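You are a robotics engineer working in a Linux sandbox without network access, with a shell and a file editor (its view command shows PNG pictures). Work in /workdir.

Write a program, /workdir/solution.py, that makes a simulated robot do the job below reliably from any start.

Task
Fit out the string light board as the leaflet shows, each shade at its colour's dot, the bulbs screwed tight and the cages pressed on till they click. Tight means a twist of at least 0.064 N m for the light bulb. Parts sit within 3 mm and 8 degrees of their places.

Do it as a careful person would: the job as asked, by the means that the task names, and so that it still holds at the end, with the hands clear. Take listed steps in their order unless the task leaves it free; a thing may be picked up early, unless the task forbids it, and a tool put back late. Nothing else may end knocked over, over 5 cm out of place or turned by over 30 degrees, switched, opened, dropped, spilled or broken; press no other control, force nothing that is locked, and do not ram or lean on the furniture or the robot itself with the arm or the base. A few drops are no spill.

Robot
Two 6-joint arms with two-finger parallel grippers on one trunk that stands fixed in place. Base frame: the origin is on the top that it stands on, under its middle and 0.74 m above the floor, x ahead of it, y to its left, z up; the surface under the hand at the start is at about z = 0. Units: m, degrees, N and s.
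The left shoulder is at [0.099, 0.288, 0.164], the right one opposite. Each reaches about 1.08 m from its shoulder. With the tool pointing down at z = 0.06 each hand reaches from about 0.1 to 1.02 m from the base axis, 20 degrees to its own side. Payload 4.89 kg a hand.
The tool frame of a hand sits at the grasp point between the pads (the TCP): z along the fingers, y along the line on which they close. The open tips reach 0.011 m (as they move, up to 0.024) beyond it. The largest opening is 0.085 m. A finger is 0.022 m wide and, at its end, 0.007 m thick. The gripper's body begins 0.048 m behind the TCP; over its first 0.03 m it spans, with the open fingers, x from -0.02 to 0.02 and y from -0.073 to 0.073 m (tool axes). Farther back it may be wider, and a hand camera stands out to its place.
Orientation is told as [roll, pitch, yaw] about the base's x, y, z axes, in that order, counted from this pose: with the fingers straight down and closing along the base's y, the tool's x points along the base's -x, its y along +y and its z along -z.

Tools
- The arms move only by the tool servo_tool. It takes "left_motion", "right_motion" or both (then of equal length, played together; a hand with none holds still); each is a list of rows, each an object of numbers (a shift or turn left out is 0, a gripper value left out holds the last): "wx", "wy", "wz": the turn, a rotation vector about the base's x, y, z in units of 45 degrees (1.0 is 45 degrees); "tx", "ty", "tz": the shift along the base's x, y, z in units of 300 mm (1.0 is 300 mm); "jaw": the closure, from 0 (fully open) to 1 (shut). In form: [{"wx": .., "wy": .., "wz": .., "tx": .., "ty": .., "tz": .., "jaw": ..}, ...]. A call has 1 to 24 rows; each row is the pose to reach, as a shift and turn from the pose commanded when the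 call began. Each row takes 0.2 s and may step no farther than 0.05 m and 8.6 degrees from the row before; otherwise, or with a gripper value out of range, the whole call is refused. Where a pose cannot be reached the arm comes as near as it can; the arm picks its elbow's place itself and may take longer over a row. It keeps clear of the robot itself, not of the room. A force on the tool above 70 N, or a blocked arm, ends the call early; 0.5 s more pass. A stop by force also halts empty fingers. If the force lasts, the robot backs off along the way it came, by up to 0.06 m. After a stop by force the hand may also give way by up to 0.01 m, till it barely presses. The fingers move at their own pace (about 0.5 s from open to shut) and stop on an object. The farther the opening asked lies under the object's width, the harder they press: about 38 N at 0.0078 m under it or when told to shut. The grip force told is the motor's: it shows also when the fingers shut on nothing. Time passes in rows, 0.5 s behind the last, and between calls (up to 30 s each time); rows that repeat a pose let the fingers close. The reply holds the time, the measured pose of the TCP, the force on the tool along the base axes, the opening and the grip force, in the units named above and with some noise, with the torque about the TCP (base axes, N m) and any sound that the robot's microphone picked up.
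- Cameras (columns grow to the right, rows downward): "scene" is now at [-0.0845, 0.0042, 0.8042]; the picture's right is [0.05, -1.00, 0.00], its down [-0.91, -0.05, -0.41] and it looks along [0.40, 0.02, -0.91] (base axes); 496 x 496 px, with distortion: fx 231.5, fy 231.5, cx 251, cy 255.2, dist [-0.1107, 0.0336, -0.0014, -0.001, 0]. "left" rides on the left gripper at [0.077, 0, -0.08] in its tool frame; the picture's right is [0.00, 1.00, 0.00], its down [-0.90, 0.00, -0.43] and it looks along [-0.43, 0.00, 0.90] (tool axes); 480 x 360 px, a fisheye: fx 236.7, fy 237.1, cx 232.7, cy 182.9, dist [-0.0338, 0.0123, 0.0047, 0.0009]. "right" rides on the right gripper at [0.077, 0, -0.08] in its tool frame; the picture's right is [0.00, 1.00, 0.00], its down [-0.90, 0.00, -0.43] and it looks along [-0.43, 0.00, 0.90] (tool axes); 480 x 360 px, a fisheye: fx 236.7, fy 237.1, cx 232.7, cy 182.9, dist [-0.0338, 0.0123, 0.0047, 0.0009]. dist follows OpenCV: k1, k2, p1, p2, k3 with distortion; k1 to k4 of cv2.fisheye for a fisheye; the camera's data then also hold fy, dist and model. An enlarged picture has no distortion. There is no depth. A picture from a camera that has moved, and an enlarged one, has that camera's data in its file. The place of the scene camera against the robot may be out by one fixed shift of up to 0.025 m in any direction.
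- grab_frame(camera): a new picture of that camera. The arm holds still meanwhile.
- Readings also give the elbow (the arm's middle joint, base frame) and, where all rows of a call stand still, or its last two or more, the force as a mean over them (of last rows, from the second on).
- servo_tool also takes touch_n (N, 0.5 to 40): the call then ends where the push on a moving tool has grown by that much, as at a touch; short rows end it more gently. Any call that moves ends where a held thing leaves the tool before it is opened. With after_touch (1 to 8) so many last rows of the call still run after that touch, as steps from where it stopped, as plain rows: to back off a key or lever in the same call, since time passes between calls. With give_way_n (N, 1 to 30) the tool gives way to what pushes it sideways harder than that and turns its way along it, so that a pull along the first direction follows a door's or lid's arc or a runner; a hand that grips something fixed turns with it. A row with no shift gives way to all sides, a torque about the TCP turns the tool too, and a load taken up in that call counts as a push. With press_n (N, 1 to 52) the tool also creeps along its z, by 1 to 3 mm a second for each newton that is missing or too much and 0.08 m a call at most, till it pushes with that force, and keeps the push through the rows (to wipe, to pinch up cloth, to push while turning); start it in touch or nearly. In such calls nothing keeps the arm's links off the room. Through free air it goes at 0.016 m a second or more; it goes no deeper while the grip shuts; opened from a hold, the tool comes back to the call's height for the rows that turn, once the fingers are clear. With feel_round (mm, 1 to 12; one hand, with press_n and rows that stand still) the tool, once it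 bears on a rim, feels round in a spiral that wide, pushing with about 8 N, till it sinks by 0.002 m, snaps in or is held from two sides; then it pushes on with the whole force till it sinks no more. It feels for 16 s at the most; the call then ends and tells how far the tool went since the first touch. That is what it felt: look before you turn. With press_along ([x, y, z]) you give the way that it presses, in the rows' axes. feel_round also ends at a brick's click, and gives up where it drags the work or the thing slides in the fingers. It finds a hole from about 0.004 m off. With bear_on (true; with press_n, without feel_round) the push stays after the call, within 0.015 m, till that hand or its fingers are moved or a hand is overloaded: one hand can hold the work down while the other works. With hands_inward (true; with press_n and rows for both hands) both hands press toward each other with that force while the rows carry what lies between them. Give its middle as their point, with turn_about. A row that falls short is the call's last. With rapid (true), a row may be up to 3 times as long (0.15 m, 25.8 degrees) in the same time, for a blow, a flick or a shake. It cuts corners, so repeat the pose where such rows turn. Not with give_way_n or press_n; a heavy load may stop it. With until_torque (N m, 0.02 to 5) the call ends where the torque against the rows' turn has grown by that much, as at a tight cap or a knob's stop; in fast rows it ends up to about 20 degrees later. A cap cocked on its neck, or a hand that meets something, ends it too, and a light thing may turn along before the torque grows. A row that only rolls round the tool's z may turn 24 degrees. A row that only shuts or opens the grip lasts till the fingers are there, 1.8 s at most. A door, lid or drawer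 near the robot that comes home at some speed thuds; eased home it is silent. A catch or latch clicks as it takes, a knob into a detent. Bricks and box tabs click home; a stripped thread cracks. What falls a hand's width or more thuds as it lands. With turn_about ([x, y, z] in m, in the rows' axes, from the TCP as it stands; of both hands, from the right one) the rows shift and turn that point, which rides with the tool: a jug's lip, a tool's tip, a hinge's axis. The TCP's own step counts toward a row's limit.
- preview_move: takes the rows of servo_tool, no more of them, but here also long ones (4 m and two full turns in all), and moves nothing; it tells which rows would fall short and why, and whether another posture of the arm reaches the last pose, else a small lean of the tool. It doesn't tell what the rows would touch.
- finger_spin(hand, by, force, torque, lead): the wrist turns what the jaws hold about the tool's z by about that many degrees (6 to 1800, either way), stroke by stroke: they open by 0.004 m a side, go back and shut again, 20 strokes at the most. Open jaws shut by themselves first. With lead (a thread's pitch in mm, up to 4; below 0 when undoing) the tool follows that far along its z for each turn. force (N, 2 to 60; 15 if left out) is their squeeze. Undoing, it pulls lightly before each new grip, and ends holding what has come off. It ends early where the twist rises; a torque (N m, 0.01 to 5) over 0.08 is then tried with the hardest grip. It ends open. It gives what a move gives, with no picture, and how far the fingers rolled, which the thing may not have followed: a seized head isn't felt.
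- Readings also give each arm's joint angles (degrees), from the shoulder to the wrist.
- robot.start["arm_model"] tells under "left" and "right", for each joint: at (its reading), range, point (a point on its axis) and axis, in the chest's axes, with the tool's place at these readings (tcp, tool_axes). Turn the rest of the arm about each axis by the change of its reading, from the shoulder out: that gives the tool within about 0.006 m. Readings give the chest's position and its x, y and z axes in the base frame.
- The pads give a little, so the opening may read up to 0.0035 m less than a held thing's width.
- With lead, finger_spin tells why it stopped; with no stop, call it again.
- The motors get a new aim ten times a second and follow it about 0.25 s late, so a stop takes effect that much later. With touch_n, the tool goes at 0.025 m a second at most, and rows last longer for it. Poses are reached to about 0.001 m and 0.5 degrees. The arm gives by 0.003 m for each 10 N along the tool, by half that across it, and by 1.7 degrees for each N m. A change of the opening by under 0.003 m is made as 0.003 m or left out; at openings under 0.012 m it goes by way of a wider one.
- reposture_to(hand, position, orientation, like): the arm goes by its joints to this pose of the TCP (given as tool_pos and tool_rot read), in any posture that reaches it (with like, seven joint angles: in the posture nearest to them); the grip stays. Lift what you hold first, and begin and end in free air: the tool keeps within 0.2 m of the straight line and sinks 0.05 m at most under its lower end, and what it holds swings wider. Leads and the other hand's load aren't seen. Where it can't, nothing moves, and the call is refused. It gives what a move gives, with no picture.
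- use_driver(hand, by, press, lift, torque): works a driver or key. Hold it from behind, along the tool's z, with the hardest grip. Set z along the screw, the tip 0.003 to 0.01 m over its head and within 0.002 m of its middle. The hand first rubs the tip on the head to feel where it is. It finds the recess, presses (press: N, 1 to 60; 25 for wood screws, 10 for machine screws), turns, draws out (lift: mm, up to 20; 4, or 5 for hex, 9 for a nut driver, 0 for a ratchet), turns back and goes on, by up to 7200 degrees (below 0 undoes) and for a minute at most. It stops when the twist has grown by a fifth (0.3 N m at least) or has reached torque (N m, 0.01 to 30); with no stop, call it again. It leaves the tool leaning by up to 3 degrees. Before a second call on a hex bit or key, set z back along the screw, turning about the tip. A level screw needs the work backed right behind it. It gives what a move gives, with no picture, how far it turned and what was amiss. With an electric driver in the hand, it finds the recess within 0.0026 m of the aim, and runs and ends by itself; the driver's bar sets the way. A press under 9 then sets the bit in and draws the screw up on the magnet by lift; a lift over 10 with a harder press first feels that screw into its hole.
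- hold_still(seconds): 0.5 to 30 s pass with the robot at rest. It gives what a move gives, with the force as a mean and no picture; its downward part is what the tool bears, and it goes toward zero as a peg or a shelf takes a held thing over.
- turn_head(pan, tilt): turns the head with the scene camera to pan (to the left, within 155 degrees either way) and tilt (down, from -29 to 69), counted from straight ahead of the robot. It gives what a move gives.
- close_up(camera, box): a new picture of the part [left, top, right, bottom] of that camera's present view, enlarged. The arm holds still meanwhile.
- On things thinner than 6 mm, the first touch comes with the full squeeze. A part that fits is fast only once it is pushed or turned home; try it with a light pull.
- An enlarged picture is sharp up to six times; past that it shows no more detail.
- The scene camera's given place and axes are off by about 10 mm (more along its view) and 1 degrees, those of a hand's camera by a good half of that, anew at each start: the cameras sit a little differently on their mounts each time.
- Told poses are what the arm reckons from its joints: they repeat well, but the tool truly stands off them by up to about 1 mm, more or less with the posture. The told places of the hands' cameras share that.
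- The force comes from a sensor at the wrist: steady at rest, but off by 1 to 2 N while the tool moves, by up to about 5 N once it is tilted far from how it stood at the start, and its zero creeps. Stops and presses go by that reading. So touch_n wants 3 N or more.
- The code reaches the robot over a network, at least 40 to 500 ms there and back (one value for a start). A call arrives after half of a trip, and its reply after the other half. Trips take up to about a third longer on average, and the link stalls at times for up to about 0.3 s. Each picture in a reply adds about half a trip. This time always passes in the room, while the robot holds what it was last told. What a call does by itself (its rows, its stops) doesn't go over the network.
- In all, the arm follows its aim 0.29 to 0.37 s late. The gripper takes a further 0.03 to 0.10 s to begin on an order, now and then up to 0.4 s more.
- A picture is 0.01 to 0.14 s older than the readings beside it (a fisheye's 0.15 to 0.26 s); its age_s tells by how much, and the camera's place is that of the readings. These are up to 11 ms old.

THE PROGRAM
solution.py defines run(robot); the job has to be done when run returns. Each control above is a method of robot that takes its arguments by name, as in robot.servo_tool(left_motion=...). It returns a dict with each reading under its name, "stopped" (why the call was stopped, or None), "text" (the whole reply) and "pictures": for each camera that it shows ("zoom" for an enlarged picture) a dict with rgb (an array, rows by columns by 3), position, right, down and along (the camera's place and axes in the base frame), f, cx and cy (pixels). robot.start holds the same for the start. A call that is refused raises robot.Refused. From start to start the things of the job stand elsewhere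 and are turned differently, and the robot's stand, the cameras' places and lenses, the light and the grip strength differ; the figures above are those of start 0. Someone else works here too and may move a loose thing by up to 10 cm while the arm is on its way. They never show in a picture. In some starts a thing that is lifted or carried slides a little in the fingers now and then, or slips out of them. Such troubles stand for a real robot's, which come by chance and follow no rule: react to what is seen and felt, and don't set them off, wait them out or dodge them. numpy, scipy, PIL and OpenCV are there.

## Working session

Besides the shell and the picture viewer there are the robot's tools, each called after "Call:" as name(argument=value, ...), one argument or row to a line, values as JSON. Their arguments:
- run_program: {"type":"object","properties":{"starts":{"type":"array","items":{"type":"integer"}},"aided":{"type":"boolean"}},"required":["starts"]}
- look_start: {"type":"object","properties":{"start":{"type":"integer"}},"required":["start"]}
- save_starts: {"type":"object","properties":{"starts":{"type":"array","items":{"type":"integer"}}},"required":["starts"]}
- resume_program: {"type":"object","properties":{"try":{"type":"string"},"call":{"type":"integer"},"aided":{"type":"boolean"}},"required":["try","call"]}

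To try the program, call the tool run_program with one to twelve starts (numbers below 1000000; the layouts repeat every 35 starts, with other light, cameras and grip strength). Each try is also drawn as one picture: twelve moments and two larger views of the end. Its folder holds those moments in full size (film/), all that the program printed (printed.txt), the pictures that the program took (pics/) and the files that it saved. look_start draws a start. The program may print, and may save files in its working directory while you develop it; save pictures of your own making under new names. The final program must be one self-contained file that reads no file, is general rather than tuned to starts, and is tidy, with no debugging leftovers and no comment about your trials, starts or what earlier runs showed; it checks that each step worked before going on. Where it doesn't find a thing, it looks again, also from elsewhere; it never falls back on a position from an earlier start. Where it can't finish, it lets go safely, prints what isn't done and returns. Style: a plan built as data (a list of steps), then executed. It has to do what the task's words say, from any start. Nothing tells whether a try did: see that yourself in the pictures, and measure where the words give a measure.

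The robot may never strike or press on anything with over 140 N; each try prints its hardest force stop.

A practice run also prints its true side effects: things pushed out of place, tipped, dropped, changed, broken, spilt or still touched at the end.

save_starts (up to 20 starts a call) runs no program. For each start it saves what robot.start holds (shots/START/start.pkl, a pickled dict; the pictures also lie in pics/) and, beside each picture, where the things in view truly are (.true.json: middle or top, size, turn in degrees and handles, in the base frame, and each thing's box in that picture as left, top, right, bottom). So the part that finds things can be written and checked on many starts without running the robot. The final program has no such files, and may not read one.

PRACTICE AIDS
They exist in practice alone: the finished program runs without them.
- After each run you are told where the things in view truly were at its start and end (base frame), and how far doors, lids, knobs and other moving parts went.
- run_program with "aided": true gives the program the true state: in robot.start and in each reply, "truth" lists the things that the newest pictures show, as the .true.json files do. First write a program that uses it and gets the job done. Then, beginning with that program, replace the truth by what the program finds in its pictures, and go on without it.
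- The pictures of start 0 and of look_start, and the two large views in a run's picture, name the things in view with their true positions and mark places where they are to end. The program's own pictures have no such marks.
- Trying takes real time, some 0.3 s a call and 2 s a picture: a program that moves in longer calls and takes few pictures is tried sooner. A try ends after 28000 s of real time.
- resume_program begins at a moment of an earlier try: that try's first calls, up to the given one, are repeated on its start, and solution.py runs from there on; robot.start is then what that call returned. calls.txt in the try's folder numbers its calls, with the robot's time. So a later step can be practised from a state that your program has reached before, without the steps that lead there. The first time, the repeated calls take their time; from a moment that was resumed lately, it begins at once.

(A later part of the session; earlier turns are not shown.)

```bash
cd /workdir && cat dev/x_ring.py; echo ------; cat dev/exp008.py | head -120; echo; cat dev/exp_run.py; for r in 007_start0 008_start0 008_start2 009_start0 011_start2 012_start2 013_start0; do echo "== $r"; head -c 2500 runs/$r/printed.txt; done
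```

```text
def run(robot):
    rig = Rig(robot); L, R = rig.hands; out = open("log.txt", "w")
    for h in rig.hands: rig.slide(h, raised(h.aim, 0.36), 0.045)
    rings = [np.array(t["centre"]) for t in robot.start["truth"] if "ring" in t["name"]]
    P = max(rings, key=lambda p: p[0] - 0.3 * abs(p[1]) - 5 * max(p[0] - 0.24, 0))
    h, o = (L, R) if P[1] > -0.03 else (R, L)
    rig.travel(o, o.arm.sided(PARKS[0]), [TABLE])
    rig.travel(h, hand_pose((*P[:2], 0.12), 0), [TABLE], 0.052)
    rig.slide(h, hand_pose((*P[:2], 0.06), 0))
    def where():
        rep = rig.call("close_up", camera=h.name, box=[150, 130, 320, 300])
        c = [t for t in rep["truth"] if "ring" in t["name"]]
        return min(c, key=lambda t: np.linalg.norm(np.array(t["centre"])[:2] - h.pose[:2, 3])) if c else None
    for z, w, pace in [(24.5, 34, 15), (24.5, 32, 15), (24.5, 30, 15), (24.5, 28, 15), (24.5, 26, 15), (23.3, 34, 15), (23.3, 32, 15), (23.3, 30, 15), (23.3, 28, 15),
                       (24.5, 32, 2), (24.5, 30, 2), (24.5, 22, 15)]:
        rig.slide(h, hand_pose((*P[:2], 0.045)), opening=0.052)
        rig.slide(h, hand_pose((*P[:2], z / 1000)), 0.01)
        rig.grip(h, w / 1000); s = [f"z{h.pose[2,3]*1e3:.1f} w{h.width*1e3:.1f} g{h.squeeze:.1f}"]
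        rep = rig.call("hold_still", seconds=0.5); s.append(f"{h.squeeze:.1f} Fz{rep[h.name+'_wrist_force'][2]:.1f} | lift")
        rig.slide(h, hand_pose((*P[:2], 0.045)), pace / 1000); s.append(f"{h.squeeze:.1f}")
        for _ in range(3): rig.call("hold_still", seconds=1.0); s.append(f"{h.squeeze:.1f}")
        if h.squeeze > 0.3:
            a = h.aim; rig.follow(h, [a @ turn(z=8 * k) @ shift(z=-0.02 * (k % 2)) for k in (1, 2, 3, 4, 3, 2, 1, 0)]); s.append(f"| shaken {h.squeeze:.1f} w{h.width*1e3:.1f}")
        t = where()
        if t: s.append(f"ring {np.round(np.array(t['centre'])*1e3).astype(int)} tilt {t.get('tilt')}"); P = np.array(t["centre"])
        print(z, w, pace, *s, file=out, flush=True)
        if t and P[2] > 0.01: rig.slide(h, hand_pose((*h.aim[:2, 3], 0.0255)), 0.01)
        rig.grip(h, 0.052)
------
import numpy as np, time, pickle
KNOWN=('t','chest position','chest axes','head pan, tilt')
from scipy.spatial.transform import Rotation as Rot
R0=np.diag([-1.,1,-1])
def rpy2R(rpy): return Rot.from_euler('xyz',rpy,degrees=True).as_matrix()@R0
class B:
    def __init__(s,robot):
        s.r=robot; s.last=robot.start; s.cmd={h:(np.array(robot.start[h+'_tool_pos']),rpy2R(robot.start[h+'_tool_rot'])) for h in('left','right')}
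        s.log=[]
    def note(s,r,tag):
        s.last=r
        s.log.append((tag,{k:v for k,v in r.items()}))
        return r
    def move(s,h,p=None,rpy=None,jaw=None,step=0.045,astep=8,hold=0,R=None,**kw):
        p0,Ra=s.cmd[h]
        p=p0 if p is None else np.array(p,float)
        Rb=R if R is not None else (Ra if rpy is None else rpy2R(rpy))
        rv=Rot.from_matrix(Rb@Ra.T).as_rotvec()
        n=max(1,int(np.ceil(max(np.linalg.norm(p-p0)/step,np.degrees(np.linalg.norm(rv))/astep))))
        fr=[(i+1)/n for i in range(n)]+[1]*hold
        f0=0
        while fr:
            ch,fr=fr[:24],fr[24:]
            rows=[]
            for f in ch:
                d=(p-p0)*(f-f0)/0.3; w=np.degrees(rv)*(f-f0)/45
                row=dict(tx=d[0],ty=d[1],tz=d[2],wx=w[0],wy=w[1],wz=w[2])
                if jaw is not None: row['jaw']=jaw
                rows.append({k:float(v) for k,v in row.items()})
            f0=ch[-1]
            t=time.time()
            r=s.note(s.r.servo_tool(**{h+'_motion':rows},**kw),'move')
            print('move',h,np.round(p,4),'->',r[h+'_tool_pos'],r[h+'_tool_rot'],'F',r[h+'_wrist_force'],'T',r[h+'_wrist_torque'],'w',r[h+'_grip_width'],r[h+'_gripper_force'],(r['stopped'] or '')[:70],[l for l in r['text'].split('\n') if ':' not in l or l.split(':')[0] not in KNOWN and not l.startswith(('left','right','stop'))],'t',r['t'])
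            if r['stopped']:
                pass
                s.cmd[h]=(np.array(r[h+'_tool_pos']),rpy2R(r[h+'_tool_rot'])); return r
        s.cmd[h]=(p,Rb)
        return r
    def grab(s,c): return s.note(s.r.grab_frame(camera=c),'grab')
    def zoom(s,c,box): return s.note(s.r.close_up(camera=c,box=box),'zoom')
    def save(s): pickle.dump(s.log,open('log.pkl','wb'))
    def settle(s): return s.note(s.r.hold_still(seconds=0.5),'hold')
    def zoom_at(s,h,P,size):
        p,R=np.array(s.last[h+'_tool_pos']),rpy2R(s.last[h+'_tool_rot'])
        c=s.r.start['pictures'][h]; Rs=rpy2R(s.r.start[h+'_tool_rot']); ps=np.array(s.r.start[h+'_tool_pos'])
        cp=p+R@Rs.T@(c['position']-ps); A=np.array([c['right'],c['down'],c['along']])@Rs@R.T
        v=A@(np.array(P)-cp); th=np.arctan2(np.hypot(v[0],v[1]),v[2]); k=c['dist']
        td=th*(1+k[0]*th**2+k[1]*th**4+k[2]*th**6+k[3]*th**8); u=np.array([c['cx'],c['cy']])+c['f']*td*v[:2]/max(1e-9,np.hypot(v[0],v[1]))
        w=c['f']*size/np.linalg.norm(v)/2
        box=[int(max(0,u[0]-w)),int(max(0,u[1]-w)),int(min(480,u[0]+w)),int(min(360,u[1]+w))]
        r=s.r.close_up(camera=h,box=box); s.log.append(('zoom',dict(r,tool=(p,R)))); print('zoom',box,r['text'])
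        return r
import sys
def run(robot):
    sys.stdout=open('log.txt','w')
    try: (go if robot.start['left_tool_pos'][0]==0.529 else look)(robot)
    finally: sys.stdout.flush()
def look(robot):
    b=B(robot)
    b.move('left',[0.55,0.17,0.36]); b.move('right',[0.55,-0.25,0.36]); b.move('right',[0.45,-0.5,0.36])
    h='left'
    def shot(p,rpy,at=None,size=0.1):
        b.move(h,p,rpy); b.settle()
        if at is None: b.grab(h)
        else: b.zoom_at(h,at,size)
    shot([0.45,0.1,0.3],[0,0,0]); shot([0.45,0.4,0.3],[0,0,0]); shot([0.45,0.55,0.3],[0,0,0])
    shot([0.42,0.35,0.2],[0,0,-90]);shot([0.5,0.3,0.2],[30,0,-90]); shot([0.5,0.3,0.2],[0,-30,-90])
    shot([0.469,0.101,0.14],[0,0,-60],[0.469,0.101,0.019],0.11)
    shot([0.469,0.101,0.1],[0,0,-20],[0.469,0.101,0.019],0.11)
    shot([0.343,0.301,0.13],[0,0,0],[0.343,0.301,0.025],0.11)
    shot([0.343,0.301,0.13],[0,0,-90],[0.343,0.301,0.025],0.11)
    shot([0.365,0.235,0.13],[0,0,-90],[0.365,0.235,0.04],0.11)
    shot([0.3,0.1,0.2],[0,0,-90]); shot([0.25,0.05,0.2],[0,0,-150]); shot([0.25,0.05,0.25],[0,-30,-170]);shot([0.2,0.1,0.3],[0,-30,-130])
    shot([0.3,0.1,0.3],[0,0,-90]); shot([0.45,0.3,0.36],[0,0,0]); b.move(h,[0.45,0.5,0.36])
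    h='right'
    shot([0.45,-0.3,0.3],[0,0,0]); shot([0.45,-0.55,0.3],[0,0,0]); shot([0.4,-0.4,0.3],[0,0,150]); shot([0.35,-0.2,0.3],[0,0,90])
    b.save()
def go(robot):
    b=B(robot); h='right'
    def T(*n): print('   TRUTH',[(t['name'],t['centre'],t['tilt'],t['yaw']) for t in b.last['truth'] if t['name'] in n and t['centre'][2]>0.045])
    def txt(r): print('   TXT',[l for l in r['text'].split('\n') if not any(l.startswith(k) for k in('left','right_j','right_e','chest','head','right joints'))])
    a=np.radians(-91.24); u=np.array([np.cos(a),np.sin(a),0]); n=np.array([-u[1],u[0],0])
    S=np.array([0.338-0.0298,0.057+0.0139,0])+0.078*u+0.030*n
    Z=np.array([0,0,1.])
    b.move('left',[0.529,0.418,0.36]); b.move('left',[0.4,0.6,0.4])
    b.move(h,[0.4,-0.1,0.3]); 
    for P,j,k in (([0.233,0.1015,0],0.6,0),([0.199,0.1735,0],0.64,1),([0.14,-0.0035,0],0.7,2)):
        P=np.array(P); Q=S-0.078*k*u
        b.move(h,P+0.1*Z,[0,0,0] if k<2 else [0,0,90],jaw=0.4); b.move(h,P+0.0245*Z,step=0.015)
        b.move(h,jaw=j,hold=3); 
        b.move(h,P+0.1*Z,step=0.015); b.move(h,Q+0.1*Z,[0,0,0],step=0.02); b.settle(); b.zoom_at(h,Q+0.07*Z,0.09)
        b.move(h,Q+0.06*Z,touch_n=4,step=0.005); b.settle(); b.zoom_at(h,Q+0.05*Z,0.09); T('sealing ring')
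        b.move(h,jaw=0.45,hold=3); b.move(h,Q+0.11*Z); b.settle(); b.zoom_at(h,Q+0.05*Z,0.09); T('sealing ring')
    P=np.array([0.218,-0.0535,0])
    b.move(h,P+0.11*Z,jaw=0.1); b.move(h,P+0.023*Z,step=0.015); b.move(h,jaw=0.38,hold=3)
    b.move(h,P+0.11*Z); b.move(h,S+0.1*Z)
    b.move(h,S+0.065*Z,touch_n=5,step=0.005)
    b.move(h,jaw=0.2,hold=3); b.move(h,S+0.13*Z); b.settle(); b.zoom_at(h,S+0.06*Z,0.09); T('blue shade')
    P=np.array([0.4365,0.0325,0])
    b.move(h,S+0.15*Z,jaw=0.35); b.move(h,P+0.15*Z,[0,0,0]); b.move(h,P+0.12*Z,[0,0,90])
    b.move(h,P+0.066*Z,step=0.015); b.move(h,jaw=0.61,hold=3)
    b.move(h,P+0.16*Z,step=0.02); b.move(h,S+0.16*Z,[0,0,90]); b.move(h,S+0.13*Z,[0,0,150]); 
    b.move(h,S+0.095*Z,touch_n=5,step=0.005); b.settle(); b.zoom_at(h,S+0.08*Z,0.11); T('light bulb')
    def roll(deg,per,lead=0,**kw):
        n=int(np.ceil(abs(deg)/per))
        rows=[dict(wz=-deg*(i+1)/n/45,tz=-lead*deg/360*(i+1)/n/0.3) for i in range(n)]
        r=b.note(robot.servo_tool(right_motion=rows,**kw),'roll'); txt(r)
        b.cmd[h]=(np.array(r[h+'_tool_pos']),rpy2R(r[h+'_tool_rot']))
    for i in range(3):
        roll(300,24,0.003,until_torque=0.08); b.move(h,jaw=0.42,hold=1); b.zoom_at(h,S+0.08*Z,0.11); T('light bulb')
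        roll(-300,24); b.move(h,jaw=0.61,hold=2)
    roll(120,6,0.003,until_torque=0.06)
    for i in range(40):
        roll(4,2,0.003); 
        if abs(b.last['right_wrist_torque'][2])>0.12: break
    b.zoom_at(h,S+0.08*Z,0.11); T('light bulb')
    b.move(h,jaw=0.42,hold=1); b.move(h,S+0.19*Z); b.move(h,S+0.19*Z,[0,0,0])
    P=np.array([0.315,0.3345,0])
    b.move(h,P+0.19*Z,jaw=0.15); b.move(h,P+0.13*Z); b.settle(); b.zoom_at(h,P+0.04*Z,0.11)
    b.move(h,P+0.056*Z,step=0.015); b.move(h,jaw=0.47,hold=3); b.zoom_at(h,P+0.04*Z,0.11)

def run(robot):
    spy = _S["spy"] = _Spy(robot)
    spy.grab_frame(camera="left"); B = [t for t in _S["truth"] if "board" in t["name"]]
    job = min((_U(_io.BytesIO(_b64.b64decode(s))).load() for s in EXP_STATES), key=lambda j: np.linalg.norm(j.bench.board[:2, 3] - (0, 0.014) - B[0]["centre"][:2]) if B else 0)
    _S["job"] = job; job.rig.call("hold_still", seconds=0.5)
    for h in job.rig.hands: h.aim, h.opening = h.pose, min(h.width, 0.085)
    job.hand = min(job.rig.hands, key=lambda h: h.pose[2, 3])
    try: experiment(job, job.rig, job.bench, job.hand)
    except Exception: log(_tb.format_exc()); raise
    finally: _pk.dump(dict(meta=_S["meta"], states={}), open("meta.pkl", "wb"))
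== 007_start0
== 008_start0
== 008_start2
== 009_start0
== 011_start2
Traceback (most recent call last):
  File "solution.py", line 405, in run
    try: go(robot,D)
         ~~^^^^^^^^^
  File "solution.py", line 421, in go
    rig.travel(L,raised(G,0.3),[],w+0.022); rig.slide(L,raised(G,0.12),0.04,rest=2); shot(L,'hover')
    ~~~~~~~~~~^^^^^^^^^^^^^^^^^^^^^^^^^^^^
  File "solution.py", line 382, in travel
    raise Setback(f"no clear way for the {hand.name} hand")
<run_path>.Setback: no clear way for the left hand
== 012_start2
== 013_start0
put_on: the part is not in the fingers as it was taken
put_on: the part is not in the fingers as it was taken
put_on: the part is not in the fingers as it was taken
put_on: stopped in row 8 (right hand): the force on the tool passed its limit at 70 N (the readings are from after the stop); the commanded pose is now the measured one
put_on: the part is not in the fingers as it was taken
put_on: stopped in row 8 (right hand): the arm was blocked; the commanded pose is now the measured one
put_on: the part is not in the fingers as it was taken
put_on: stopped in row 8 (right hand): the arm was blocked; the commanded pose is now the measured one
put_on: the part is not in the fingers as it was taken
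put_on: stopped in row 8 (right hand): the arm was blocked (hand on something outside); the commanded pose is now the measured one
put_on: the part is not in the fingers as it was taken
put_on: stopped in row 8 (right hand): the arm was blocked (hand on something outside); the commanded pose is now the measured one
put_on: the part is not in the fingers as it was taken
put_on: stopped in row 8 (right hand): the arm was blocked; the commanded pose is now the measured one
put_on: the part is not in the fingers as it was taken
put_on: stopped in row 8 (right hand): the arm was blocked (hand on something outside); the commanded pose is now the measured one
put_on: the part is not in the fingers as it was taken
put_on: stopped in row 8 (right hand): the arm was blocked; the commanded pose is now the measured one
put_on: the part is not in the fingers as it was taken
put_on: stopped in row 8 (right hand): the arm was blocked; the commanded pose is now the measured one
put_on: the part is not in the fingers as it was taken
put_on: stopped in row 8 (right hand): the force on the tool passed its limit at 70 N (the readings are from after the stop); the commanded pose is now the measured one
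put_on: the part is not in the fingers as it was taken
put_on: stopped in row 8 (right hand): the arm was blocked (hand on something outside); the commanded pose is now the measured one
put_on: the part is not in the fingers as it was taken
put_on: stopped in row 8 (right hand): the arm was blocked; the commanded pose is now the measured one
put_on: the part is not in the fingers as it was taken
put_on: stopped in row 8 (right hand): the arm was blocked; the commanded pose is now the measured one
put_on: the part is not in the fingers as it was taken
put_on: stopped in row 8 (right hand)
```

```bash
cd /workdir && for r in 009_start0 012_start2 013_start2 014_start0 014_start2 015_start0; do echo "== $r"; ls runs/$r; head -c 1500 runs/$r/log.txt; done; grep -l "shaken" runs/*/log.txt | head; cat $(grep -l "shaken" runs/*/log.txt | head -1); grep -n "TRUTH" runs/00[89]*/log.txt | head -20
```

```text
== 009_start0
calls.txt
film
film.png
log.pkl
log.txt
pics
printed.txt
solution.py
move right [ 0.4 -0.1  0.3] -> [0.3996, -0.1001, 0.301] [0.1, -0.2, -0.9] F [0.2, 0.2, 0.3] T [-0.04, 0.04, -0.02] w 0.0497 0.0  [] t 162.1
move right [ 0.4  -0.45  0.3 ] -> [0.3992, -0.4491, 0.3004] [0.2, -0.3, -0.8] F [-0.1, 0.4, 0.8] T [-0.08, 0.04, -0.02] w 0.0497 0.1  [] t 164.4
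move left [0.4 0.4 0.3] -> [0.3995, 0.3992, 0.2996] [0.4, 0.2, -0.1] F [0.3, 0.2, 0.0] T [-0.04, 0.02, 0.03] w 0.0851 0.1  [] t 166.1
move left [0.315  0.3345 0.19  ] -> [0.315, 0.3347, 0.1895] [0.3, 0.1, -0.1] F [-0.3, 0.0, 0.1] T [0.03, -0.06, 0.03] w 0.0724 0.2  [] t 167.6
move left [0.315  0.3345 0.13  ] -> [0.3148, 0.3349, 0.1305] [0.2, 0.2, -0.1] F [-0.4, 0.3, 0.3] T [-0.04, -0.08, 0.03] w 0.0724 0.0  [] t 168.7
   TRUTH [('light board', [0.339, 0.055, 0.031], 0, -92.0), ('blue shade', [0.336, -0.009, 0.062], 0, 45.0), ('light bulb', [0.337, -0.009, 0.08], 0, -33.0)]
move left [0.315  0.3345 0.06  ] -> [0.3153, 0.3348, 0.0604] [0.2, 0.2, -0.1] F [-0.2, -0.1, -0.2] T [0.03, -0.04, 0.03] w 0.0724 0.1  [] t 171.8
move left [0.315  0.3345 0.06  ] -> [0.3153, 0.3348, 0.0605] [0.2, 0.1, -0.1] F [-0.3, -0.3, -0.2] T [0.07, -0.07, 0.02] w 0.0508 22.1  [] t 173.5
   TRUTH [('light board', [0.339, 0.055, 0.031], 0, -92.0), ('blue shade', [0.336, -0.009, 0.062], 0, 45.0), ('light bulb', [0.337, -0.009, 0.08], 0, -33.0)]
move left [0.315  0.3345 0.19  ] -> [0.3148, 0.3347, 0.1903] [0.2, 0.2, -0.1] F [-0.1, 0.5, -0.5] T [-0.06, -0.04, 0.01] w 0.0508 21.6  [] t 176.7
move left [ 0.3365 -0.0077  0.19  ] -== 012_start2
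calls.txt
data.pkl
film
film.png
log.txt
pics
printed.txt
solution.py
hover [] 0.0732 0.0 [ 0.47  0.04 -0.06] 0.0852 0.2 [ 0.2  -0.01  0.02]
grip [] 0.0501 19.5 [-0.13 -0.03  1.36] 0.0852 0.0 [ 0.23 -0.01 -0.02]
lift [('bulb cage', [0.343, 0.301, 0.18], 90, -84.0)] 0.0501 19.0 [-0.1 -0.4 -0.5] 0.0852 0.1 [ 0.5 -0.1  0. ]
offer [('bulb cage', [0.27, 0.0, 0.17], 45, 88.0)] 0.0501 19.9 [-0.07  0.    0.74] 0.0852 0.0 [0.22 0.06 0.01]
cage 180 every row is in reach
recv [('bulb cage', [0.27, 0.0, 0.17], 45, 88.0)] 0.0501 19.6 [-0.14  0.6   0.13] 0.0712 0.0 [-0.59 -1.54  0.9 ]
cage 135 every row is in reach
recv [('bulb cage', [0.27, 0.0, 0.17], 45, 88.0)] 0.0501 19.9 [-0.14  0.62  0.05] 0.0712 0.0 [-0.63 -1.69  0.15]
cage -135 every row is in reach
recv [('bulb cage', [0.27, 0.0, 0.17], 45, 88.0)] 0.0501 19.5 [-0.16  0.64  0.15] 0.0712 0.0 [-1.19 -1.39  0.11]
cage 90 every row is in reach
recv [('bulb cage', [0.27, 0.0, 0.17], 45, 88.0)] 0.0501 19.7 [-0.17  0.69  0.16] 0.0712 0.0 [-0.7  -1.57  0.43]
cage -90 every row is in reach
recv [('bulb cage', [0.27, 0.0, 0.17], 45, 88.0)] 0.0501 19.1 [-0.18  0.69  0.09] 0.0712 0.1 [-0.81 -1.6   0.34]
cage 45 every row is in reach
recv [('bulb cage', [0.27, 0.0, 0.169], 45, 88.0)] 0.0501 19.8 [-0.24  0.71  0.05] 0.0712 0.1 [-0.74 -1.52  0.28]
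cage -45 every row is in reach
recv [('bulb cage', [0.27, 0.0, 0.169], 45, 88.0)] 0.0501 19.3 [-0.2   0.69  0.05] 0.0712 0.1 [-0.93 -1.82  0.09]
in [('bulb cage', [0.27, 0.0, 0.169], 45, 88.0)] 0.0501 19.7 [-0.2  0.6  0.2] 0.0712 0.1 [-0.9 -1.4  0.1]
both [('bulb cage', [== 013_start2
calls.txt
film
film.png
log.txt
meta.pkl
ov
pics
printed.txt
solution.py
   1    1.2  . L 2r (533.2,173.2,359.8) (0,-0,0) w85.2 g0.1 F(-0.2,0.1,0.2) Tz-0.010   
   2    2.6  . R 2r (543.9,-250.3,360.0) (0,-0,0) w85.2 g0.1 F(-0.6,0.0,-0.3) Tz-0.040   
   2    2.6  survey 
   3    7.3    . R 18r (120.0,-850.0,380.3) (-0,0,-60) w85.2 g0.1 F(0.3,0.0,-0.4) Tz-0.020   
   4   10.7    . L 12r (319.4,600.1,319.6) (-0,25,0) w85.2 g0.1 F(0.3,-0.9,-0.3) Tz-0.050   
   6   13.6    . L 7r (420.7,419.7,340.6) (0,15,-0) w85.2 g0.1 F(-0.1,0.1,0.0) Tz0.010   
   8   16.3    . L 6r (519.7,260.1,359.4) (0,15,0) w85.2 g0.0 F(0.1,0.0,0.0) Tz0.000   
  10   19.1    . L 6r (420.3,120.1,340.2) (0,15,0) w85.2 g0.0 F(0.3,-0.1,0.1) Tz0.020   
  12   21.8    . L 6r (279.4,120.4,280.5) (-0,25,0) w85.2 g0.1 F(0.4,-0.9,-0.2) Tz-0.050   
  14   24.6    . L 7r (329.9,330.0,279.3) (0,30,-0) w85.2 g0.0 F(0.1,-0.9,-0.5) Tz-0.060   
  16   29.1    . L 15r (120.0,850.0,380.0) (0,0,60) w85.2 g0.0 F(0.1,-0.2,0.0) Tz0.000   
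  17   32.4    . R 11r (320.0,-599.8,319.9) (-0,25,-0) w85.2 g0.1 F(-0.6,-1.0,0.1) Tz-0.120   
  19   35.2    . R 7r (420.3,-420.4,339.9) (0,15,0) w85.2 g0.1 F(-0.3,-0.2,0.2) Tz-0.040   
  21   37.9    . R 6r (520.0,-259.6,359.4) (0,15,0) w85.2 g0.1 F(-0.7,-0.4,-0.3) Tz-0.060   
  23   40.6    . R 6r (419.7,-120.1,340.1) (-0,15,0) w85.2 g0.1 F(0.3,0.2,0.0) Tz-0.020   
  25   43.3    . R 6r (279.8,-120.0,280.1) (0,25,-0) w85.2 g0.0 F(0.5,0.4,-0.1) Tz-0.040   
  27   46.2    . R 7r (330.1,-329.5,279.7) (-0,30,-0) w85.2 g0.1 F(-0.4,0.1,-0.2) Tz-0.060   
  28   46.2    c== 014_start0
calls.txt
film
film.png
log.txt
pics
printed.txt
solution.py
24.5 34 15 z24.2 w34.3 g0.0 0.1 Fz0.0 | lift 0.1 0.2 0.0 0.0 ring [232 102   4] tilt 0
24.5 32 15 z24.9 w30.8 g1.9 1.2 Fz-0.8 | lift 1.9 0.0 0.1 0.0 ring [232  99   4] tilt 0
24.5 30 15 z24.6 w30.4 g1.3 1.1 Fz0.3 | lift 2.2 0.1 0.0 0.0 ring [231  98   4] tilt 0
24.5 28 15 z24.4 w28.7 g1.9 1.4 Fz1.8 | lift 1.9 0.1 0.1 0.0 ring [230  99   4] tilt 0
24.5 26 15 z24.8 w26.2 g1.3 1.1 Fz1.0 | lift 1.7 1.8 1.6 2.0 | shaken 2.1 w26.2 ring [230  99  19] tilt 2
23.3 34 15 z23.3 w33.9 g0.0 0.0 Fz0.5 | lift 0.1 0.0 0.0 0.0 ring [230  98   4] tilt 0
23.3 32 15 z23.2 w32.5 g1.5 1.4 Fz0.4 | lift 0.8 0.2 0.1 0.0 ring [230  97   4] tilt 0
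23.3 30 15 z23.4 w30.8 g1.3 2.3 Fz-0.1 | lift 1.9 0.1 0.2 0.1 ring [229  96   4] tilt 0
23.3 28 15 z23.5 w29.0 g1.5 1.7 Fz2.6 | lift 1.6 0.0 0.1 0.1 ring [229  96   4] tilt 0
24.5 32 2 z25.0 w32.9 g2.0 1.1 Fz0.2 | lift 0.1 0.1 0.0 0.1 ring [229  95   4] tilt 0
24.5 30 2 z25.0 w30.8 g1.3 2.2 Fz0.0 | lift 0.1 0.1 0.1 0.1 ring [229  94   4] tilt 0
24.5 22 15 z25.0 w22.7 g2.7 2.7 Fz0.3 | lift 2.8 2.3 2.5 2.7 | shaken 3.2 w22.7 ring [229  93  24] tilt 0
== 014_start2
calls.txt
film
film.png
log.txt
pics
printed.txt
solution.py
24.5 34 15 z25.1 w34.5 g1.1 1.0 Fz1.0 | lift 0.7 0.0 0.1 0.0 ring [194 -31   4] tilt 0
24.5 32 15 z25.3 w33.1 g1.3 0.9 Fz0.6 | lift 0.0 0.1 0.1 0.1 ring [194 -32   4] tilt 0
24.5 30 15 z25.0 w30.4 g1.4 0.5 Fz0.4 | lift 0.0 0.0 0.0 0.1 ring [194 -34   4] tilt 0
24.5 28 15 z24.9 w29.3 g1.6 2.4 Fz1.0 | lift 1.3 0.2 0.0 0.1 ring [194 -34   4] tilt 0
24.5 26 15 z25.3 w27.2 g2.5 1.9 Fz0.8 | lift 0.1 0.0 0.0 0.1 ring [193 -33   4] tilt 0
23.3 34 15 z24.0 w34.1 g0.0 0.2 Fz0.2 | lift 0.1 0.0 0.0 0.1 ring [193 -33   4] tilt 0
23.3 32 15 z24.2 w32.4 g0.8 0.7 Fz0.9 | lift 0.7 0.6 0.0 0.1 ring [193 -33   4] tilt 0
23.3 30 15 z24.2 w30.8 g1.8 1.7 Fz0.5 | lift 1.9 0.0 0.1 0.1 ring [194 -33   4] tilt 0
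23.3 28 15 z24.4 w28.9 g1.2 1.7 Fz0.0 | lift 1.7 0.1 0.2 0.1 ring [194 -36   4] tilt 0
24.5 32 2 z25.1 w32.8 g1.8 0.0 Fz0.5 | lift 0.0 0.1 0.0 0.1 ring [194 -36   4] tilt 0
24.5 30 2 z24.8 w30.8 g1.4 1.3 Fz1.2 | lift 0.1 0.1 0.1 0.1 ring [194 -37   4] tilt 0
24.5 22 15 z25.5 w22.7 g2.6 2.8 Fz0.9 | lift 2.2 2.7 2.3 1.7 | shaken 2.8 w22.7 ring [194 -37  24] tilt 0
== 015_start0
calls.txt
film
film.png
log.txt
meta.pkl
ov
pics
printed.txt
solution.py
   1    1.3  . L 3r (528.8,417.9,359.4) (0,0,-0) w85.1 g0.0 F(-0.1,-0.1,-0.3) Tz0.000   
   2    2.4  . R 2r (549.0,-114.2,360.5) (0,-0,0) w85.1 g0.1 F(-0.4,-0.1,0.0) Tz-0.020   
   2    2.4  survey 
   3    7.2    . R 20r (119.6,-850.1,379.3) (-0,0,-60) w85.1 g0.1 F(-0.2,-0.6,1.0) Tz-0.010   
   4    9.5    . L 8r (320.0,600.1,320.0) (0,25,0) w85.1 g0.1 F(-1.0,-0.4,-0.1) Tz-0.020   
   6   11.8    . L 7r (419.8,419.7,339.7) (0,15,0) w85.1 g0.1 F(-0.6,-0.1,-0.5) Tz0.000   
   8   14.0    . L 6r (520.1,260.6,360.1) (0,15,-0) w85.1 g0.1 F(-0.4,-0.4,-0.5) Tz0.000   
  10   16.1    . L 6r (420.2,119.8,340.2) (-0,15,-0) w85.1 g0.0 F(-0.9,0.1,0.0) Tz0.020   
  12   18.2    . L 6r (280.0,119.8,279.6) (0,25,0) w85.1 g0.2 F(-0.8,-0.4,-0.3) Tz-0.030   
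  14   20.6    . L 7r (329.9,330.0,280.2) (-0,30,0) w85.1 g0.0 F(-0.9,-0.1,-0.3) Tz0.000   
  16   24.5    . L 15r (119.9,850.2,379.9) (0,0,60) w85.1 g0.1 F(-0.4,-0.2,0.3) Tz0.010   
  17   27.4    . R 11r (320.5,-599.2,320.3) (0,25,0) w85.1 g0.1 F(-0.7,0.1,0.2) Tz0.040   
  19   29.8    . R 7r (420.0,-420.5,340.6) (0,15,0) w85.1 g0.1 F(-0.4,0.3,0.0) Tz0.010   
  21   31.9    . R 6r (519.8,-259.7,359.8) (-0,15,0) w85.1 g0.1 F(-0.6,-0.7,0.8) Tz-0.010   
  23   34.0    . R 6r (419.6,-120.2,340.4) (0,15,-0) w85.1 g0.0 F(-0.2,0.3,0.6) Tz0.030   
  25   36.1    . R 6r (280.5,-119.8,279.8) (0,25,0) w85.1 g0.1 F(0.3,0.5,0.4) Tz0.030   
  27   38.5    . R 7r (329.9,-330.3,279.8) (0,30,0) w85.1 g0.1 F(0.0,-0.3,0.3) Tz0.000   
  28   38.5    calibruns/014_start0/log.txt
runs/014_start2/log.txt
runs/014_start4/log.txt
runs/014_start7/log.txt
runs/014_start9/log.txt
24.5 34 15 z24.2 w34.3 g0.0 0.1 Fz0.0 | lift 0.1 0.2 0.0 0.0 ring [232 102   4] tilt 0
24.5 32 15 z24.9 w30.8 g1.9 1.2 Fz-0.8 | lift 1.9 0.0 0.1 0.0 ring [232  99   4] tilt 0
24.5 30 15 z24.6 w30.4 g1.3 1.1 Fz0.3 | lift 2.2 0.1 0.0 0.0 ring [231  98   4] tilt 0
24.5 28 15 z24.4 w28.7 g1.9 1.4 Fz1.8 | lift 1.9 0.1 0.1 0.0 ring [230  99   4] tilt 0
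24.5 26 15 z24.8 w26.2 g1.3 1.1 Fz1.0 | lift 1.7 1.8 1.6 2.0 | shaken 2.1 w26.2 ring [230  99  19] tilt 2
23.3 34 15 z23.3 w33.9 g0.0 0.0 Fz0.5 | lift 0.1 0.0 0.0 0.0 ring [230  98   4] tilt 0
23.3 32 15 z23.2 w32.5 g1.5 1.4 Fz0.4 | lift 0.8 0.2 0.1 0.0 ring [230  97   4] tilt 0
23.3 30 15 z23.4 w30.8 g1.3 2.3 Fz-0.1 | lift 1.9 0.1 0.2 0.1 ring [229  96   4] tilt 0
23.3 28 15 z23.5 w29.0 g1.5 1.7 Fz2.6 | lift 1.6 0.0 0.1 0.1 ring [229  96   4] tilt 0
24.5 32 2 z25.0 w32.9 g2.0 1.1 Fz0.2 | lift 0.1 0.1 0.0 0.1 ring [229  95   4] tilt 0
24.5 30 2 z25.0 w30.8 g1.3 2.2 Fz0.0 | lift 0.1 0.1 0.1 0.1 ring [229  94   4] tilt 0
24.5 22 15 z25.0 w22.7 g2.7 2.7 Fz0.3 | lift 2.8 2.3 2.5 2.7 | shaken 3.2 w22.7 ring [229  93  24] tilt 0
runs/008_start0/log.txt:12:   TRUTH [('sealing ring', [0.337, -0.007, 0.049], 0, -71.0)]
runs/008_start0/log.txt:16:   TRUTH [('sealing ring', [0.337, -0.007, 0.049], 0, -71.0)]
runs/008_start0/log.txt:25:   TRUTH [('sealing ring', [0.337, -0.007, 0.049], 0, -71.0)]
runs/008_start0/log.txt:29:   TRUTH [('sealing ring', [0.337, -0.007, 0.049], 0, -71.0)]
runs/008_start0/log.txt:38:   TRUTH [('sealing ring', [0.337, -0.007, 0.049], 0, -71.0), ('sealing ring', [0.34, 0.148, 0.064], 4, -158.0)]
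runs/008_start0/log.txt:42:   TRUTH [('sealing ring', [0.337, -0.007, 0.049], 0, -71.0), ('sealing ring', [0.339, 0.147, 0.058], 29, -162.0)]
runs/008_start0/log.txt:52:   TRUTH [('blue shade', [0.336, -0.007, 0.062], 0, 46.0)]
runs/008_start0/log.txt:63:   TRUTH [('light bulb', [0.337, -0.008, 0.089], 0, -32.0)]
runs/008_start0/log.txt:67:   TRUTH [('light bulb', [0.336, -0.008, 0.086], 0, 43.0)]
runs/008_start0/log.txt:73:   TRUTH [('light bulb', [0.336, -0.009, 0.084], 0, 103.0)]
runs/008_start0/log.txt:79:   TRUTH [('light bulb', [0.337, -0.009, 0.082], 0, 162.0)]
runs/008_start0/log.txt:103:   TRUTH [('light bulb', [0.337, -0.009, 0.08], 0, -33.0)]
runs/008_start0/log.txt:120:   TRUTH []
runs/008_start0/log.txt:136:   TRUTH []
runs/009_start0/log.txt:6:   TRUTH [('light board', [0.339, 0.055, 0.031], 0, -92.0), ('blue shade', [0.336, -0.009, 0.062], 0, 45.0), ('light bulb', [0.337, -0.009, 0.08], 0, -33.0)]
runs/009_start0/log.txt:9:   TRUTH [('light board', [0.339, 0.055, 0.031], 0, -92.0), ('blue shade', [0.336, -0.009, 0.062], 0, 45.0), ('light bulb', [0.337, -0.009, 0.08], 0, -33.0)]
runs/009_start0/log.txt:12:   TRUTH [('light board', [0.339, 0.055, 0.031], 0, -92.0), ('blue shade', [0.336, -0.009, 0.062], 0, 45.0), ('bulb cage', [0.335, -0.008, 0.168], 0, -86.0), ('light bulb', [0.337, -0.009, 0.08], 0, -33.0)]
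runs/009_start0/log.txt:14:   TRUTH [('light board', [0.339, 0.055, 0.031], 0, -92.0), ('blue shade', [0.336, -0.009, 0.062], 0, 45.0), ('bulb cage', [0.335, -0.009, 0.123], 0, -86.0), ('light bulb', [0.337, -0.009, 0.08], 0, -33.0)]
runs/009_start0/log.txt:16:   TRUTH [('light board', [0.339, 0.055, 0.031], 0, -92.0), ('blue shade', [0.336, -0.009, 0.062], 0, 45.0), ('bulb cage', [0.335, -0.009, 0.096], 0, -86.0), ('light bulb', [0.337, -0.009, 0.08], 0, -33.0)]
runs/009_start0/log.txt:33:   TRUTH [('light board', [0.339, 0.055, 0.031], 0, -92.0), ('blue shade', [0.336, -0.01, 0.061], 0, 44.0), ('bulb cage', [0.336, -0.01, 0.095], 0, -86.0), ('light bulb', [0.337, -0.009, 0.08], 0, -33.0)]
```

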